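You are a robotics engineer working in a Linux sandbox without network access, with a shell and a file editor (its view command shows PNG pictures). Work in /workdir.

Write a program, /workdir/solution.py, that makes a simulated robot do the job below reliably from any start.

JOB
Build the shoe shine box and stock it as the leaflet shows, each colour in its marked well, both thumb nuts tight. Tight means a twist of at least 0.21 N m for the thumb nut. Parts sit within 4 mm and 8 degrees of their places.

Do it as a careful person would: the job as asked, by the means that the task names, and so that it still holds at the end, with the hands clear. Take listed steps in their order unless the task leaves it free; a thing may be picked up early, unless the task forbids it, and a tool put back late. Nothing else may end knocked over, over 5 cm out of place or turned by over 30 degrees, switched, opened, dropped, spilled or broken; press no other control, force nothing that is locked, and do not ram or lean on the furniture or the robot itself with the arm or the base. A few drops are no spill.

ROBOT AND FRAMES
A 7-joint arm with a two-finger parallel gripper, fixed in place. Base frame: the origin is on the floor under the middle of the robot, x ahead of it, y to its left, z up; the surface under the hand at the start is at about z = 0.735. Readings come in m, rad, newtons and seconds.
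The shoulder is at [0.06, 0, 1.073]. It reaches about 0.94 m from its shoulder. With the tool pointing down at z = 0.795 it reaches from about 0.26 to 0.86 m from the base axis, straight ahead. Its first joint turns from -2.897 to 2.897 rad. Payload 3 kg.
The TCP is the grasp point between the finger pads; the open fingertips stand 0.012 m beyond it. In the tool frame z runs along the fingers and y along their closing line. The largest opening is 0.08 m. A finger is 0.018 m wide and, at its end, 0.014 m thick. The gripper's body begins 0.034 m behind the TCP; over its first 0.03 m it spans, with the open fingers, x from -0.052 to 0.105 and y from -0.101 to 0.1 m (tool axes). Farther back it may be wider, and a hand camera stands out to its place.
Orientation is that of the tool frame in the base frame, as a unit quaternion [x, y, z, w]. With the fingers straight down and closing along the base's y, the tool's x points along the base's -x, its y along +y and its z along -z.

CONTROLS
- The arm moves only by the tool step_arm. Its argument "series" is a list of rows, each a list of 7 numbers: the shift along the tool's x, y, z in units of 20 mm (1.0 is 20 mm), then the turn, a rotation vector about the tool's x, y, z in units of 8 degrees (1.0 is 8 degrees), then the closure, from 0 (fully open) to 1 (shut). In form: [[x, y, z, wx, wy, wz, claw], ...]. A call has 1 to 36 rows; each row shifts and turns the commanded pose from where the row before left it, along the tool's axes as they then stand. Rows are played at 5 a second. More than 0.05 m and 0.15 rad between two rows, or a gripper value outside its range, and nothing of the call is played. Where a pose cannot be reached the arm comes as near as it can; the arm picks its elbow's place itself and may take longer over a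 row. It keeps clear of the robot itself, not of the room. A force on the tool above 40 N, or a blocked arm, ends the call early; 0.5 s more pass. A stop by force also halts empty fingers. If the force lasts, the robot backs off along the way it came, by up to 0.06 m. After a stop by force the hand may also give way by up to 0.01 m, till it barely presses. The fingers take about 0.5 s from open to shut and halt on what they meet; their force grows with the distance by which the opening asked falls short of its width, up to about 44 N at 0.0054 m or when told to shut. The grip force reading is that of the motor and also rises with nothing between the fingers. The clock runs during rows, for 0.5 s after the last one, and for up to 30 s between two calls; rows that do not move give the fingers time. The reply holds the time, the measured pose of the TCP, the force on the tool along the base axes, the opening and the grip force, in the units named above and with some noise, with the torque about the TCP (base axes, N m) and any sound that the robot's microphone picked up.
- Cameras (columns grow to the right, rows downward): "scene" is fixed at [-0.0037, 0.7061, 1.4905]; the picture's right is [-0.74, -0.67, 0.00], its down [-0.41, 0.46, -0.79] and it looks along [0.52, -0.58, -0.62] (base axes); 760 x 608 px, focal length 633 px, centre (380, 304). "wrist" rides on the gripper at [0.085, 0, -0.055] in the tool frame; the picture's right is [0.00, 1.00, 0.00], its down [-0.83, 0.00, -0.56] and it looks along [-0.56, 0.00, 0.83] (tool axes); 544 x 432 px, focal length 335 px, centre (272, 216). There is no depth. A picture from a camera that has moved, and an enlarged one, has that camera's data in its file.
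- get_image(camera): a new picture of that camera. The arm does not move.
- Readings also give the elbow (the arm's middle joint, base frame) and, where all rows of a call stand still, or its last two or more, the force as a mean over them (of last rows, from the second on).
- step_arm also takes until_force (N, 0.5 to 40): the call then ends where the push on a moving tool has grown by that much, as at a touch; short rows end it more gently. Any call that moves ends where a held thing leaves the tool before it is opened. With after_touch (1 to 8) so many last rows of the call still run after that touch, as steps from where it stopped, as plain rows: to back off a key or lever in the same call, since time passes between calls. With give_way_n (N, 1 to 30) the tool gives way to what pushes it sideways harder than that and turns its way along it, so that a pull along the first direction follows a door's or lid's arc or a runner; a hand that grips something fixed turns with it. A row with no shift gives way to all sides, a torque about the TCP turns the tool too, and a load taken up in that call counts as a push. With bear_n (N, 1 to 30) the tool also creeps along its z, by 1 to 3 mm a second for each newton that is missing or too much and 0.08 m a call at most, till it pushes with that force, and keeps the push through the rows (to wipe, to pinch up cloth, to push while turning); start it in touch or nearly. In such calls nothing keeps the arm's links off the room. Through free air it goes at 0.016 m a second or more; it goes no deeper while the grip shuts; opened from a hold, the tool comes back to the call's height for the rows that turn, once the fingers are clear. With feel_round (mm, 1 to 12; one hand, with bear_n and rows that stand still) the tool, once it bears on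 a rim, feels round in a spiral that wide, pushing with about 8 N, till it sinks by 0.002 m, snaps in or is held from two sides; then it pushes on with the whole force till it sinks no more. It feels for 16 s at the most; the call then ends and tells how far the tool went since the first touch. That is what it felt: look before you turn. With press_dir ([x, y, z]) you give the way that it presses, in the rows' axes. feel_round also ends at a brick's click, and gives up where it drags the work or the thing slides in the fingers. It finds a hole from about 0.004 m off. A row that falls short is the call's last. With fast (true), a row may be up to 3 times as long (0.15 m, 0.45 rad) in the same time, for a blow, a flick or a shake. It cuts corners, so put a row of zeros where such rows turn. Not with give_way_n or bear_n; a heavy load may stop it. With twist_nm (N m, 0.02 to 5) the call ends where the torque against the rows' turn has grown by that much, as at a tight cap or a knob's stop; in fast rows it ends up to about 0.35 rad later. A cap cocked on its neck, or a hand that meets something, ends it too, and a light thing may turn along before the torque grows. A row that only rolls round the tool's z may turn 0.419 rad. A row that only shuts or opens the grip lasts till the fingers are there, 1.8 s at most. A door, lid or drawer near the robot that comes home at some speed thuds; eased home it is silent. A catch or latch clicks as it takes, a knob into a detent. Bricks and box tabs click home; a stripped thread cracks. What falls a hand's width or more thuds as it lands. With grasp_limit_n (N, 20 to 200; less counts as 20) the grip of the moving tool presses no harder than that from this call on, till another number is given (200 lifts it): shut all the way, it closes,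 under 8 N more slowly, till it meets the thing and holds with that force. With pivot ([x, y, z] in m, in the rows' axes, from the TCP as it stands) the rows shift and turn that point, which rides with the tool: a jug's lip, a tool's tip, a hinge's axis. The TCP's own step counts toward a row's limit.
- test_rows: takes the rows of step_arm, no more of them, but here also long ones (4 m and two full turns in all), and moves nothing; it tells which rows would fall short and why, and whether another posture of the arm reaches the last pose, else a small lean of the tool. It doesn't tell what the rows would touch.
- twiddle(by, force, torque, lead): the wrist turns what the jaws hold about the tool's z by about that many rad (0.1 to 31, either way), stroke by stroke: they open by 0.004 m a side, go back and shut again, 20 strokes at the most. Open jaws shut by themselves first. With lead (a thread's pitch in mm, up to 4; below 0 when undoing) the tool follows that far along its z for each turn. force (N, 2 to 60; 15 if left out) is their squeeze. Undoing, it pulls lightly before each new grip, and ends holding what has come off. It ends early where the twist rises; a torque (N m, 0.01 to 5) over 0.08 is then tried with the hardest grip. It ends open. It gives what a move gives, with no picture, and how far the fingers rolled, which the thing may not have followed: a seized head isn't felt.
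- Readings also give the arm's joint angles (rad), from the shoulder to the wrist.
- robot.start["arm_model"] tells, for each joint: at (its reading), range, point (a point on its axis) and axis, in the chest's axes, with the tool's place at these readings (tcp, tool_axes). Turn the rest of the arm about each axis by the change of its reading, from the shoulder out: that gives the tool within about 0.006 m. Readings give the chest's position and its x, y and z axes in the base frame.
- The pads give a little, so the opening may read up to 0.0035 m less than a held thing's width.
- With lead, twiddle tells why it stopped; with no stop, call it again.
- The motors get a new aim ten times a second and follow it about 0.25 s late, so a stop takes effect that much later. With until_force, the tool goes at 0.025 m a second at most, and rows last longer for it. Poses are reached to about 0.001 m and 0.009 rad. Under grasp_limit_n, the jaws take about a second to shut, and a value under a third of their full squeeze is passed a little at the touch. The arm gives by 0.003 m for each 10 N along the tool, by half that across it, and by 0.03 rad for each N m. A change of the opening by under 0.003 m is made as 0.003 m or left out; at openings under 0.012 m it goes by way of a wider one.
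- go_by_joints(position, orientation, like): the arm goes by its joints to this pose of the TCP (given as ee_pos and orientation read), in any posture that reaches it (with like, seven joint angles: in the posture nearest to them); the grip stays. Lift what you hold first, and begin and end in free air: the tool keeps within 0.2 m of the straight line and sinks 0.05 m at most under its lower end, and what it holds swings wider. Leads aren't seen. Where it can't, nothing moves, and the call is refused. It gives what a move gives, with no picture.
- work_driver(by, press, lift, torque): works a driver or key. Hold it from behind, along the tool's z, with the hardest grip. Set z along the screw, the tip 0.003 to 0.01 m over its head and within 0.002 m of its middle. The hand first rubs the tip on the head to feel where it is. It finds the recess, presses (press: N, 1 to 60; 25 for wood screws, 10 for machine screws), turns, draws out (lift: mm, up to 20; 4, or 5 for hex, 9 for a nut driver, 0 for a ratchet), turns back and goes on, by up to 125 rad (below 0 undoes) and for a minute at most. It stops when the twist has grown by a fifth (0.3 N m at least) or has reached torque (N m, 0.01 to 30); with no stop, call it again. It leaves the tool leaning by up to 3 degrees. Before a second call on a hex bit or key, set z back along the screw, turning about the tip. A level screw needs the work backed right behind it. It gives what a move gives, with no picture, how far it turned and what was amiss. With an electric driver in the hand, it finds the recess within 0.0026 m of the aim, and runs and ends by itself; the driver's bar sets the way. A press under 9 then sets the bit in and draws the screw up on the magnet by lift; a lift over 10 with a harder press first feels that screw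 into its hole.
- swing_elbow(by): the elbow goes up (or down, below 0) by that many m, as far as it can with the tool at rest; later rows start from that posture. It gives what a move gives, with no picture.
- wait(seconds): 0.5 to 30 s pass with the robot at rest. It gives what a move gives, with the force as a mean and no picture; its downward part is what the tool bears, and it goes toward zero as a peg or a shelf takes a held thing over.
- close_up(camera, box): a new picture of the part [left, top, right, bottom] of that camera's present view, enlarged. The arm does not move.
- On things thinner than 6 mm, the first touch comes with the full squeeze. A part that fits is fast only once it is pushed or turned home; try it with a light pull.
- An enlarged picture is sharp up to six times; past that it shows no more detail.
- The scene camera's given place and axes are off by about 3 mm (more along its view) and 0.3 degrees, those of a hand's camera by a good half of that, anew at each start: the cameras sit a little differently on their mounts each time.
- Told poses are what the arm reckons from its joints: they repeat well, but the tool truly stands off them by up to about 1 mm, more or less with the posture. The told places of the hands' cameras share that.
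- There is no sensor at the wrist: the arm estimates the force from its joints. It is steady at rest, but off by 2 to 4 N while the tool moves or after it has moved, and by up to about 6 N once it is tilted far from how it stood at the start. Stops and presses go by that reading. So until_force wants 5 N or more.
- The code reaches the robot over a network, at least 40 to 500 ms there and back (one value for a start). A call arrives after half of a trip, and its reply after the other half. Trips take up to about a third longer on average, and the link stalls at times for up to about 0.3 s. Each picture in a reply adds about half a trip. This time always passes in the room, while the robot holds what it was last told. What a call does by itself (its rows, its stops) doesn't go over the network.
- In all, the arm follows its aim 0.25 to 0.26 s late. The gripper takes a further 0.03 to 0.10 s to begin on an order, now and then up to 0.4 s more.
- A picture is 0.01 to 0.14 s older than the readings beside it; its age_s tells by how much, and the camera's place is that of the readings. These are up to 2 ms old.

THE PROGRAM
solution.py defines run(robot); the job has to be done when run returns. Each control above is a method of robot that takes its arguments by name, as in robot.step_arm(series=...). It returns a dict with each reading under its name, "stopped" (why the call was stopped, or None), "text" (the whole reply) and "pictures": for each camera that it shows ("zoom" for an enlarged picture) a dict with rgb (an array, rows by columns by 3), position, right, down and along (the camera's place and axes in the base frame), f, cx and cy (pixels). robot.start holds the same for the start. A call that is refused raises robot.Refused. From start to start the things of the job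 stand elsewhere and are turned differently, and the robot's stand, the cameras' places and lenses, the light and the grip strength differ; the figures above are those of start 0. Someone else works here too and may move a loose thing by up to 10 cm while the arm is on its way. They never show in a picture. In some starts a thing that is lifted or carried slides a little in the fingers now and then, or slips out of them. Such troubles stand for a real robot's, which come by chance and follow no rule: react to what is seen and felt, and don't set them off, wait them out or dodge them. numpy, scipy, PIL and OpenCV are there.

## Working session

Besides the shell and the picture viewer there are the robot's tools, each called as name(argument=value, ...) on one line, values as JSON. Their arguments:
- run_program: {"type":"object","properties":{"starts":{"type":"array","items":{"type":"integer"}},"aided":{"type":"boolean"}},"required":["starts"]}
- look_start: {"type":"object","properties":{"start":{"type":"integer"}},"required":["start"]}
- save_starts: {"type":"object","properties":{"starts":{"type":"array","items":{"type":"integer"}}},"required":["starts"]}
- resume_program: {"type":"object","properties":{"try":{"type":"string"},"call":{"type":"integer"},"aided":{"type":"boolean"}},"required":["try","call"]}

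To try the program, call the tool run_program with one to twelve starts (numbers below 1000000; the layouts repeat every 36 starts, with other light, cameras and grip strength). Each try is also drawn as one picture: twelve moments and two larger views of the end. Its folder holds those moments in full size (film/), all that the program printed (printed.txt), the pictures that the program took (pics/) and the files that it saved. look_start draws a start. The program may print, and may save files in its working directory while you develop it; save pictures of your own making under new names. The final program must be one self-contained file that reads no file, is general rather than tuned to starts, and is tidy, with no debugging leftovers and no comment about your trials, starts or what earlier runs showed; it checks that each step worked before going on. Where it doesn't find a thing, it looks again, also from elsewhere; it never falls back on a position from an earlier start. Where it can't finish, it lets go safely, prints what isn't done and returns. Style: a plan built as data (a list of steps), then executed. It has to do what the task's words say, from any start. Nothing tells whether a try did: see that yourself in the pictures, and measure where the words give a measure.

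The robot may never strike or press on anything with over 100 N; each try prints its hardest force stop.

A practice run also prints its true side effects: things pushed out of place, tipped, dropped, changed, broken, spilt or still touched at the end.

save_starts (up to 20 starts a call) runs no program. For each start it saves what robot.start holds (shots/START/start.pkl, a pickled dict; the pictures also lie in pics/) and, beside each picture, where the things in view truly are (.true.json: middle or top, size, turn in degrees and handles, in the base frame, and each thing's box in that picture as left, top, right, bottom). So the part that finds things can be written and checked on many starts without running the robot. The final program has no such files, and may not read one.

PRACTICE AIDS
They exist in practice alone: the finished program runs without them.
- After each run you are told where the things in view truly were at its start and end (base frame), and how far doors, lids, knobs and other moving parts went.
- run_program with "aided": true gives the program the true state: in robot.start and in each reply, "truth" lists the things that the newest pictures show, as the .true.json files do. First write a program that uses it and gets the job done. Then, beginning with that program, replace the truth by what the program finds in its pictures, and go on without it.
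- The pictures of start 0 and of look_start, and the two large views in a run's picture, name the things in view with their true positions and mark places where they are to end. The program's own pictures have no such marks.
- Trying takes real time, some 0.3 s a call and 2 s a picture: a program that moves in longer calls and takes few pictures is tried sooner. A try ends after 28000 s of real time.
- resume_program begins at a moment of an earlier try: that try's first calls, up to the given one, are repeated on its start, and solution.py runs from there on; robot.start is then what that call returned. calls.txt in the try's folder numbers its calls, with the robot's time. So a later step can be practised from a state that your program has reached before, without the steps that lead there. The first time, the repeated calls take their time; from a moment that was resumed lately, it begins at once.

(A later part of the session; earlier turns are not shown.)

View /tmp/a.jpg

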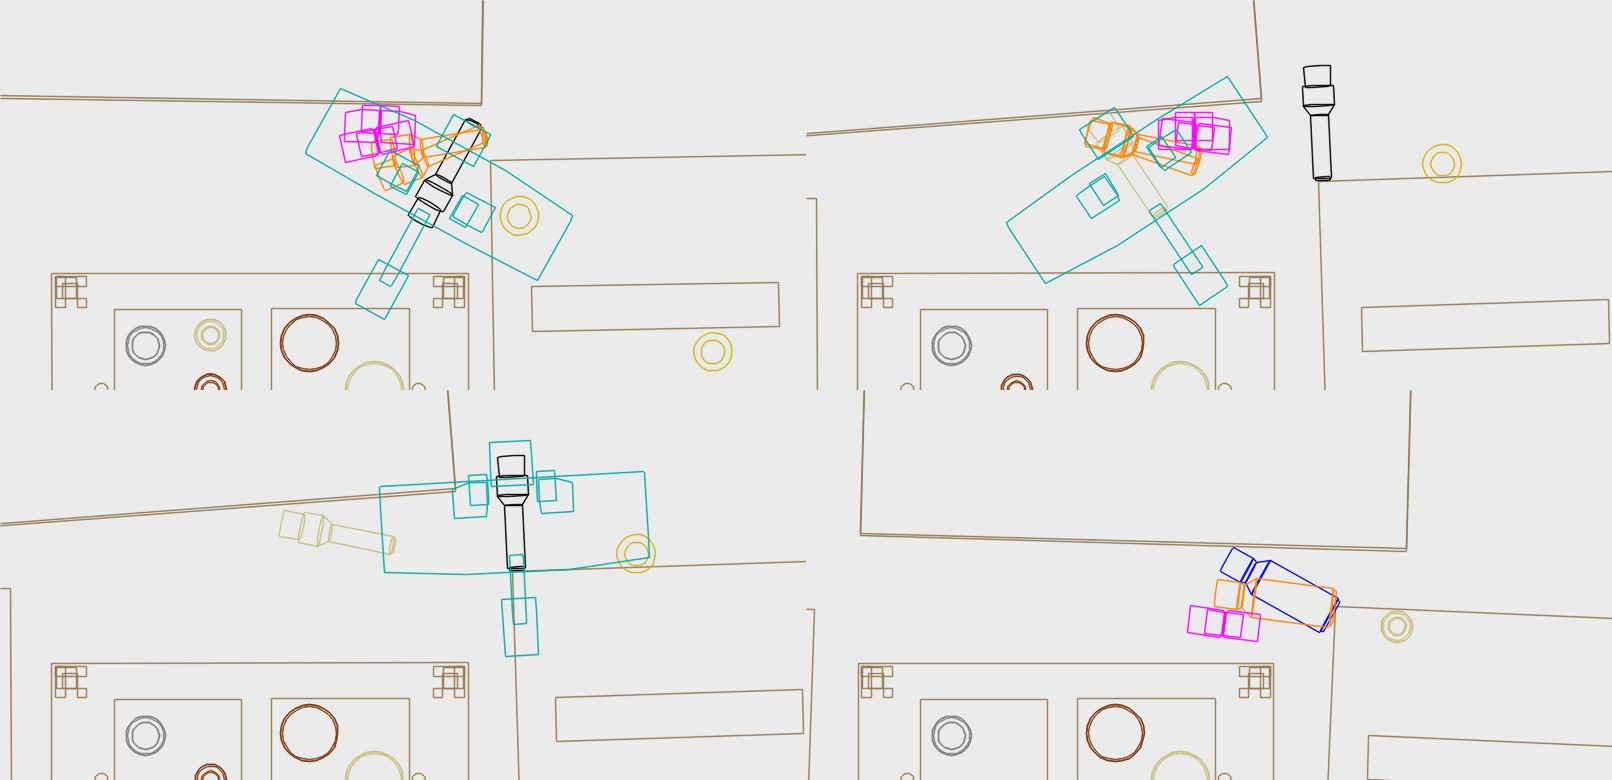

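```bash
cd /workdir; ls; wc -l src/*.py; cat dev/build.sh; cat src/a_head.py src/b_shapes.py src/c_arm.py
```

```text
__pycache__
dev
pics
runs
shots
solution.py
src
start0
   127 src/a_head.py
   170 src/b_shapes.py
   145 src/c_arm.py
   159 src/d_sight.py
   218 src/e_search.py
   231 src/f_things.py
   280 src/g_plan.py
   340 src/h_scene.py
   421 src/i_work.py
    50 src/y_job.py
     5 src/z_run.py
  2146 total
# usage: [RESUME=state] [FIRST=n] [LAST=n] [EXTRA=file] sh dev/build.sh
cd /workdir
( cat src/[a-y]_*.py; echo "RESUME='$RESUME'; FIRST=${FIRST:-0}; LAST=${LAST:-99}; CAP=${CAP:-1300}; DROP=[$DROP]; SKIP=[$SKIP]"; cat dev/harness.py; [ -n "$EXTRA" ] && cat $EXTRA ) > solution.py
python -m py_compile solution.py
"""Builds and stocks the shoe shine box in the order of its leaflet.

Every thing is a known shape whose pose is fitted to the hand camera's pictures. Grasps are chosen by sampling
and checked for reach and clearance; a part is aligned by eye just above its place and then set down by touch.
Lengths are in metres, angles in radians, poses are 4 x 4 matrices in the base frame.
"""
import itertools
from collections import Counter, namedtuple
from dataclasses import dataclass, field

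import cv2
import numpy as np
from scipy.optimize import linear_sum_assignment
from scipy.spatial import ConvexHull
from scipy.spatial.transform import Rotation

MM = 0.001
DEG = np.pi / 180
TABLE = 0.735
OPEN = 0.08
X, Y, Z = np.eye(3)


class Trouble(Exception):
    """A step did not go as meant; it may be tried again."""


# ---------------------------------------------------------------------------------------------- geometry

def unit(v):
    return v / np.maximum(np.linalg.norm(v, axis=-1, keepdims=True), 1e-12)


def turn(vector):
    """Rotation matrices of rotation vectors."""
    vector = np.asarray(vector, float)
    return Rotation.from_rotvec(vector.reshape(-1, 3)).as_matrix().reshape(vector.shape[:-1] + (3, 3))


def turn_vector(R):
    return Rotation.from_matrix(R.reshape(-1, 3, 3)).as_rotvec().reshape(R.shape[:-2] + (3,))


def pose(p=(0, 0, 0), R=np.eye(3)):
    p, R = np.asarray(p, float), np.asarray(R, float)
    T = np.zeros(np.broadcast_shapes(p.shape[:-1], R.shape[:-2]) + (4, 4))
    T[..., :3, :3], T[..., :3, 3], T[..., 3, 3] = R, p, 1
    return T


def spin(angle, axis=Z):
    return pose(R=turn(np.multiply.outer(angle, axis)))


def flat(x, y, yaw, z=TABLE):
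    return pose(np.stack(np.broadcast_arrays(x, y, z), -1)) @ spin(yaw)


def inverse(T):
    R = np.swapaxes(T[..., :3, :3], -1, -2)
    return pose(-(R @ T[..., :3, 3:])[..., 0], R)


def carry(T, points):
    """Points (n, 3) of a frame, expressed in the frame's parent."""
    return points @ np.swapaxes(T[..., :3, :3], -1, -2) + T[..., None, :3, 3]


def place(T, point):
    return T[..., :3, :3] @ np.asarray(point, float) + T[..., :3, 3]


def shifted(T, by):
    return pose(by) @ T


def nudged(T, step):
    """The pose moved by a shift and a rotation vector, both in its own axes."""
    return T @ pose(step[..., :3], turn(step[..., 3:]))


def between(A, B, share):
    share = np.asarray(share, float)[..., None]
    return pose(A[:3, 3] + share * (B[:3, 3] - A[:3, 3]), A[:3, :3] @ turn(share * turn_vector(A[:3, :3].T @ B[:3, :3])))


def gap_between(A, B):
    """Distance and angle from one pose to another."""
    return np.linalg.norm(A[:3, 3] - B[:3, 3]), np.linalg.norm(turn_vector(A[:3, :3].T @ B[:3, :3]))


def steps_between(A, B, stride):
    """Poses from A on to B, at most stride and 0.12 rad apart."""
    distance, angle = gap_between(A, B)
    count = int(np.ceil(max(distance / stride, angle / 0.12, 1)))
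    return between(A, B, np.arange(1, count + 1) / count)


def heading(v):
    return np.arctan2(v[..., 1], v[..., 0])


def level(angle):
    return np.stack([np.cos(angle), np.sin(angle), np.zeros_like(angle)], -1)


def angle_between(a, b):
    return np.arccos(np.clip((unit(a) * unit(b)).sum(-1), -1, 1))


def tip_onto(a, b):
    """The smallest rotation that takes direction a to direction b."""
    return turn(unit(np.cross(a, b) + 1e-9 * Y) * angle_between(a, b)[..., None])


def grid(*axes):
    return [a.ravel() for a in np.meshgrid(*axes, indexing="ij")]


def around(count):
    return np.arange(count) * 2 * np.pi / count


def tool_axes(yaw, lean=0.0):
    """Fingers down, the camera looking towards yaw, the fingertips swung that way by lean."""
    return turn(np.multiply.outer(yaw, Z)) @ turn(np.multiply.outer(np.pi - lean, Y))



# ---------------------------------------------------------------------------------------------- shapes

def box(xs, ys, zs):
    return np.stack(grid(xs, ys, zs), 1).astype(float)


def ring(radius, z, x=0, y=0, count=24):
    return radius * level(around(count)) + (x, y, z)


def lathe(profile, x=0, y=0):
    """The pieces of a turned body, from its (radius, height) pairs."""
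    return [np.concatenate([ring(*low, x, y), ring(*high, x, y)]) for low, high in zip(profile, profile[1:]) if high[1] > low[1]]


def slab(outline, zs):
    """A level plate from one half of its outline."""
    return np.concatenate([box((x,), (-y, y), zs) for x, y in outline])


def mirrored(corners, xs=(1, -1), ys=(1, -1)):
    return [corners * (x, y, 1) for x in xs for y in ys]


class Shape:
    """A rigid thing, given in millimetres as convex pieces.

    The edges of its blocks, the outline of its turned profile, its circles (radius, z, x, y) and its printed
    circles show in pictures; plain pieces only take up room.
    """

    def __init__(self, blocks=(), profile=(), circles=(), printed=(), plain=(), spacing=5):
        self.profile = np.array(profile, float).reshape(-1, 2) * MM
        self.spacing = spacing * MM
        hulls = [ConvexHull(corners * MM) for corners in [*blocks, *lathe(profile), *plain]]
        self.planes = [np.unique(np.round(hull.equations, 7) + 0.0, axis=0) for hull in hulls]
        self.bounds = np.array([(hull.min_bound, hull.max_bound) for hull in hulls])
        self.low, self.high = self.bounds[:, 0].min(0), self.bounds[:, 1].max(0)
        self.middle = (self.low + self.high) / 2
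        self.corners = np.concatenate([hull.points for hull in hulls])
        creases = [crease for hull, planes in zip(hulls[:len(blocks)], self.planes) for crease in self._creases(hull, planes)]
        self.rims = np.concatenate([np.zeros((0, 3, 3)), *creases, *self._turned_rims()])
        lines = [np.column_stack([c[:, 0], unit(np.cross(c[:, 1], c[:, 2])), np.zeros(len(c))]) for c in creases]
        for circle in [*profile, *circles, *printed]:
            points = ring(*circle, count=max(10, int(7 * circle[0] / spacing)) + 8 * bool(profile)) * MM
            lines.append(np.column_stack([points, unit(np.cross(Z, points - points.mean(0))), [circle in printed] * len(points)]))
        self.lines = np.concatenate([np.zeros((0, 7)), *lines])
        self.skin, self.normals = self._skin(hulls)

    def _line(self, a, b):
        count = max(2, int(np.linalg.norm(b - a) / self.spacing))
        return a + (b - a) * ((np.arange(count) + 0.8) / (count + 0.6))[:, None]

    def _creases(self, hull, planes):
        """For each edge of a block, points on it with the normals of the two faces that meet there."""
        on = (np.abs(hull.points @ planes[:, :3].T + planes[:, 3]) < 0.01 * MM).astype(int)
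        for i, j in np.argwhere(np.triu(on @ on.T, 1) >= 2):
            faces = planes[on[i] * on[j] > 0][:2, :3]
            yield np.array([(point, *faces) for point in self._line(hull.points[i], hull.points[j])])

    def _turned_rims(self):
        """The same for the turned profile, taken as a body of twenty facets."""
        corners = np.array([(r, 0, z) for r, z in self.profile])
        if len(corners) == 0:
            return
        normals = np.array([-Z, *unit(np.cross(Y, np.diff(corners, axis=0))), Z])
        rims = [(corner, below, above) for corner, below, above in zip(corners, normals, normals[1:]) if np.cross(above, below)[1] > 0]
        for a, b, normal in zip(corners, corners[1:], normals[1:]):
            if b[2] > a[2]:
                rims += [(point, *turn(np.outer([-9 * DEG, 9 * DEG], Z)) @ normal) for point in self._line(a, b)]
        yield from carry(spin(around(20)), np.reshape(rims, (-1, 3))).reshape(20, -1, 3, 3)

    def _skin(self, hulls):
        """Points spread over the outer surface, with their normals."""
        rows = []
        for hull in hulls:
            for corners, plane in zip(hull.points[hull.simplices], hull.equations):
                count = int(np.ptp(corners, axis=0).max() / self.spacing * 2) + 2
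                a, b = grid(*[np.linspace(0, 1, count)] * 2)
                points = np.stack([a, b, 1 - a - b], 1)[a + b < 1.001] @ corners
                rows.append(np.hstack([points, np.tile(plane[:3], (len(points), 1))]))
        rows = np.concatenate(rows)
        rows = rows[self.distance(rows[:, :3] + 0.3 * MM * rows[:, 3:]) > 0.1 * MM]
        rows = rows[np.argsort(-np.linalg.norm(rows[:, :3] - self.middle, axis=1), kind="stable")]
        cells = np.round(np.hstack([(rows[:, :3] - self.middle) / self.spacing, rows[:, 3:] * 0.75]))
        rows = rows[np.unique(cells, axis=0, return_index=True)[1]]
        return rows[:, :3], rows[:, 3:]

    def distance(self, points, within=0.02):
        """How far points lie outside, never overestimated and capped at within."""
        distance = np.full(len(points), within)
        near = np.flatnonzero(((points > self.low - within) & (points < self.high + within)).all(1))
        for planes, (low, high) in zip(self.planes, self.bounds):
            close = near[((points[near] > low - within) & (points[near] < high + within)).all(1)]
            distance[close] = np.minimum(distance[close], (points[close] @ planes[:, :3].T + planes[:, 3]).max(1))
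        return distance

    def hides(self, eye, points, margin=-0.3 * MM):
        """Which points the shape, grown by margin, hides from the eye."""
        hidden = np.zeros(len(points), bool)
        for planes in self.planes:
            slope = (points - eye) @ planes[:, :3].T
            crossing = (margin - planes[:, :3] @ eye - planes[:, 3]) / np.where(slope == 0, 1e-12, slope)
            enters, leaves = np.where(slope < 0, crossing, 0).max(1), np.where(slope < 0, 1, crossing).min(1)
            hidden |= np.maximum(enters, 0) < np.minimum(leaves, 1)
        return hidden

    def edges(self, eye):
        """Points on the edges that the eye sees, the edges' directions, and which are printed lines."""
        lines = [self.lines]
        for (r0, z0), (r1, z1) in zip(self.profile, self.profile[1:]):
            cosine = (r0 + (r1 - r0) * (eye[2] - z0) / (z1 - z0)) / np.hypot(*eye[:2]) if z1 > z0 else 1
            for side in (1, -1) if abs(cosine) < 1 else ():
                out = level(heading(eye) + side * np.arccos(cosine))
                a, b = r0 * out + z0 * Z, r1 * out + z1 * Z
                lines.append([(*point, *unit(b - a), 0) for point in self._line(a, b)])
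        lines = np.concatenate(lines)
        lines = lines[~self.hides(eye, lines[:, :3], -0.15 * MM)]
        return lines[:, :3], lines[:, 3:6], lines[:, 6] > 0


TIN_WELLS = [(88, 0), (38, 36), (38, -36)]
BOTTLE_WELLS = [(-88, 34), (-88, -34)]
DAUBER_WELLS = [(-38, 0), (-38, 42), (-38, -42)]
STUDS = [(-122, 0), (122, 0)]
POST = [((133.4, 140.45), (63.3, 70.35)), ((133.4, 157), (79.8, 87)), ((149.85, 157), (63.3, 87)), ((140.45, 152), (70.2, 82))]

BASE = Shape(
    blocks=[box((-160, 160), (-90, 90), (0, 13)), box((-112, -14), (-62, 62), (13, 30)), box((9, 115), (-63, 63), (13, 35.7)),
            *[piece for xs, ys in POST for piece in mirrored(box(xs, ys, (13, 67.8)))]],
    circles=[*[(22.85, 35.7, *well) for well in TIN_WELLS], *[(15.7, 30, *well) for well in BOTTLE_WELLS],
             *[(7.63, 30, *well) for well in DAUBER_WELLS], *[(4, 30.3, x + 26, y) for x, y in BOTTLE_WELLS],
             *[(4, 30.3, x + 16, y) for x, y in DAUBER_WELLS]],
    plain=[*[piece for stud in STUDS for piece in lathe([(5, 13), (5, 167)], *stud)],
           *mirrored(box((140.8, 156.6), (70.6, 86.6), (13, 68.2)))], spacing=6)
TIN = Shape(profile=[(21.9, 1.2), (22, 10.9), (21.9, 20.4)], printed=[(17.8, 21)], plain=lathe([(20.5, 0), (20.5, 21)]), spacing=3.5)
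LID = Shape(profile=[(22, 10.9), (21.8, 20.7)], spacing=4)
BOTTLE = Shape(profile=[(15, 2), (15, 62), (8.8, 70.5), (10.4, 74), (10.4, 91.5)], plain=lathe([(13, 0), (14, 2)]), spacing=3.5)
DAUBER = Shape(profile=[(6.9, 1.5), (6.9, 50), (12, 57.8), (12, 72.4), (9.8, 72.4), (10.5, 87.5)], plain=lathe([(5.5, 0), (6, 2)]),
               spacing=3.5)
BRUSH = Shape(profile=[(12, 60), (12, 72.4), (10.5, 87.5)], spacing=4)
NUT = Shape(profile=[(9, 0), (9, 4.9), (14.7, 4.9), (14.7, 16)], circles=[(4.3, 16), (4.3, 0)], spacing=3)
SIDE = Shape(blocks=[box((-139, 139), (-4, 4), (0, 52)), *mirrored(box((4.7, 11.4), (4, 10), (0, 52)), ys=[1])])
SIDE_PLATE = Shape(blocks=[box((-139, 139), (-4, 4), (0, 52))])
DIVIDER = Shape(blocks=[box((-70, 70), (-4, 4), (0, 52))])
END = Shape(blocks=[np.concatenate([box((-68.5, 68.5), (-4, 4), (0, 56)), box((-30, 30), (-4, 4), (125,))])])
SOLE_PLATES = [slab([(-82.3, 4), (-78.5, 12), (-71, 20), (-44.7, 20)], (12, 17.3)),
               slab([(-20, 15), (35, 24.3), (72, 17), (81, 10), (86, 3)], (12, 17))]
SOLE = Shape(blocks=[np.concatenate(SOLE_PLATES)])
REST = Shape(blocks=[box((-155, 155), (-27, 27), (0, 12)), *SOLE_PLATES], circles=[(4.85, 12, *stud) for stud in STUDS], spacing=3.5)

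# The rack's frame is that of the foot rest in it. A slot is its panel, its middle and how far from that its two pairs of jaws stand.
SLOTS = [(SIDE, 0, -103, 110), (SIDE, 0, -148, 110), (DIVIDER, 0, -60, 50), (END, 79, 58, 45), (END, -79, 58, 45)]
RACK = Shape(blocks=[box((-160, 160), (-170, 80), (-18, -10))], spacing=8,
             plain=[jaw + (x, y, 0) for _, x, y, out in SLOTS for jaw in mirrored(box((out - 11.5, out + 11.5), (5, 10.5), (-10, 4)))])
TRAY = Shape(blocks=[box((-125, 125), (-160, 160), (0, 8)), box((-95, 95), (28, 62), (8, 24.5))],
             circles=[(8, 24.5, x, 45) for x in (-70, 0, 70)], spacing=8)
LEAFLET = Shape(blocks=[np.concatenate([box((-210, 210), (0, 1), (4,)), box((-210, 210), (147, 148), (260,))])],
                plain=[np.concatenate([box((-210, 210), (2, 175), (0,)), box((-210, 210), (149,), (258,))])], spacing=25)
LEAFLET_FOOT = Shape(blocks=[np.concatenate([box((-210, 210), (0, 1), (4,)), box((-210, 210), (55, 56), (100,))])], spacing=10)

FINGER = Shape(plain=[box((-9, 9), (0, 14), (-7, 12)),
                      np.concatenate([box((-9, 9), (1, 15), (-7,)), box((-10.5, 10.5), (2, 27), (-25, -34))])], spacing=5)
PALM = Shape(plain=[np.concatenate([box((-19, 19), (-101, 101), (-34,)), box((-26, 26), (-102, 102), (-60, -112)),
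                                    box((-31.6, 31.6), (-40, 40), (-100, -112))]),
                    box((-53, -29), (-16, 16), (-83, -46))], spacing=11)
CAMERA = Shape(plain=[box((73, 108), (-13, 13), (-83, -49)),
                      np.concatenate([box((25, 35), (-5, 5), (-99, -89)), box((75, 85), (-5, 5), (-77, -67))])], spacing=11)

# ---------------------------------------------------------------------------------------------- the arm

class Chain:
    """Kinematics of the arm, for many postures at once."""

    REST = np.array([0, 0, 0, 2.2, 0, 1.0, 0])

    def __init__(self, model, chest):
        self.at, self.axes = np.array(model["at"]), unit(np.array(model["axis"]))
        self.points = np.array(model["point"]) + chest
        self.low, self.high = np.array(model["range"]).T
        self.tool = pose(np.array(model["tcp"]) + chest, Rotation.from_matrix(np.transpose(model["tool_axes"])).as_matrix())
        self.shoulder = self.points[0]
        self.cross = np.cross(np.eye(3), self.axes[:, None])

    def forward(self, q):
        """Tool poses, and each joint's point and axis."""
        R, p = np.tile(np.eye(3), (len(q), 1, 1)), np.zeros((len(q), 3))
        points, axes = [], []
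        for K, point, axis, angle in zip(self.cross, self.points, self.axes, (q - self.at).T[..., None, None]):
            points.append(R @ point + p)
            axes.append(R @ axis)
            R = R @ (np.eye(3) + np.sin(angle) * K + (1 - np.cos(angle)) * (K @ K))
            p = points[-1] - R @ point
        return pose(p, R) @ self.tool, np.stack(points, 1), np.stack(axes, 1)

    def solve(self, goals, q, rounds=25, relax=0.0):
        """Postures near q that reach the goals, and which of them do. Relax keeps the joints off their stops."""
        q = np.array(np.broadcast_to(q, (len(goals), 7)))
        for left in range(rounds, -1, -1):
            T, points, axes = self.forward(q)
            spins = 0.3 * turn_vector(goals[:, :3, :3] @ np.swapaxes(T[:, :3, :3], 1, 2))
            error = np.concatenate([goals[:, :3, 3] - T[:, :3, 3], spins], 1)
            if left == 0:
                return q, np.linalg.norm(error, axis=1) < 0.5 * MM
            J = np.concatenate([np.cross(axes, T[:, None, :3, 3] - points), 0.3 * axes], 2)
            pull = np.maximum(self.low + 0.5 - q, 0) - np.maximum(q - self.high + 0.5, 0)
            pull[:, 2] -= 0.3 * q[:, 2]
            pull *= relax * (left > 5)
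            rest = error - np.einsum("nij,ni->nj", J, pull)
            step = pull + (J @ np.linalg.solve(np.swapaxes(J, 1, 2) @ J + 2e-4 * np.eye(6), rest[..., None]))[..., 0]
            q = np.clip(q + step / np.maximum(1, np.abs(step).max(1, keepdims=True) / 0.4), self.low, self.high)

    def postures(self, goals):
        """An elbow-up posture for each goal, and how far its joints keep from their stops (below 0: no reach)."""
        best, room = np.zeros((len(goals), 7)), np.full(len(goals), -1.0)
        for roll in (0.0, 1.5, -1.5):
            todo = np.flatnonzero(room < 0.25)
            if len(todo) == 0:
                break
            q = np.tile(self.REST, (len(todo), 1))
            q[:, 0], q[:, 4] = heading(place(goals[todo], -0.2 * Z) - self.shoulder), roll
            off = np.swapaxes(self.forward(q)[0][:, :3, :3], 1, 2) @ goals[todo, :3, :3]
            twist = np.arctan2(off[:, 1, 0] - off[:, 0, 1], off[:, 0, 0] + off[:, 1, 1])
            middle = (self.low[6] + self.high[6]) / 2
            q[:, 6] = (twist - middle + np.pi) % (2 * np.pi) - np.pi + middle
            q, reached = self.solve(goals[todo], q, 30, relax=0.4)
            found = np.where(reached, self.room(q), -1)
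            better = found > room[todo]
            best[todo[better]], room[todo[better]] = q[better], found[better]
        return best, room

    def room(self, q):
        """The least angle left to a stop; a nearly straight elbow and a far swung one count as stops."""
        stops = np.minimum(q - self.low, self.high - q).min(-1)
        return np.minimum.reduce([stops, q[..., 3] - 0.55, 1.9 - np.abs(q[..., 2]), 1.9 - np.abs(q[..., 4]) + 0.6])


class Arm:
    """Moves the tool to poses. Rows are steps from the commanded pose, so that pose is kept beside the measured one."""

    def __init__(self, robot):
        self.robot = robot
        self.chain = Chain(robot.start["arm_model"], np.round(robot.start["chest position"], 3))
        self.claw, self.trim = 0.0, np.eye(3)
        self.note(robot.start)
        self.aim = self.before = self.tool

    def note(self, reply):
        self.reply = reply
        self.q, self.gap = np.array(reply["joint angles"]), reply["finger_gap"]
        self.force = np.array(reply.get("mean force", reply["ft_force"]))
        told = Rotation.from_quat(reply["orientation"]).as_matrix()
        finer = self.chain.forward(self.q[None])[0][0, :3, :3]
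        self.read_axes = finer if np.abs(finer - told).max() < 0.006 else told
        self.tool = pose(reply["ee_pos"], self.read_axes @ self.trim)
        return reply["stopped"]

    def retrim(self, axes):
        """Takes the tool's axes from a finer source; later readings go on from there."""
        self.trim, self.tool = self.read_axes.T @ axes, pose(self.tool[:3, 3], axes)

    def call(self, control, **arguments):
        self.before = self.tool
        try:
            return self.note(getattr(self.robot, control)(**arguments))
        except self.robot.Refused as refusal:
            raise Trouble(f"{control} was refused: {refusal}") from None

    def follow(self, poses, **options):
        """Plays one row for each pose; returns why it stopped early, if it did."""
        for first in range(0, len(poses), 36):
            rows = []
            for T in poses[first:first + 36]:
                step = inverse(self.aim) @ T
                rows.append([*(step[:3, 3] / 0.02).tolist(), *(turn_vector(step[:3, :3]) / (8 * DEG)).tolist(), self.claw])
                self.aim = T
            try:
                stopped = self.call("step_arm", series=rows, **options)
            finally:
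                distance, angle = gap_between(self.aim, self.tool)
                if distance > 2.5 * MM or angle > 0.02:
                    self.aim = self.tool
            if stopped:
                self.aim = self.tool
                return stopped
        return None

    def move(self, goal, stride=0.03, rest=0, **options):
        """A straight move, eased in and out where it is long."""
        way = list(steps_between(self.aim, goal, stride))
        if stride > 0.01 and gap_between(self.aim, goal)[0] > 0.015:
            way = [between(self.aim, way[0], 0.35), *way[:-1], between(goal, [self.aim, *way][-2], 0.3), goal]
        return self.follow(way + [goal] * rest, **options)

    def jump(self, q):
        """Goes to a posture by the joints, or, if that is refused, by rows along the same way."""
        way = self.chain.forward(np.linspace(self.q, q, 3 + int(np.abs(q - self.q).sum() / 0.12)))[0]
        goal = way[-1]
        try:
            stopped = self.call("go_by_joints", position=goal[:3, 3].tolist(), like=q.tolist(),
                                orientation=Rotation.from_matrix(goal[:3, :3]).as_quat().tolist())
        except Trouble:
            return self.follow([T for a, b in zip(way, way[1:]) for T in steps_between(a, b, 0.045)])
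        self.aim = self.tool if stopped or gap_between(goal, self.tool)[0] > 2.5 * MM else goal
        return stopped

    def grip(self, gap, rows=1, **options):
        self.claw = float(np.clip(1 - gap / OPEN, 0, 1))
        return self.follow([self.aim] * rows, **options)

    def pause(self, seconds=0.5):
        self.call("wait", seconds=seconds)
```

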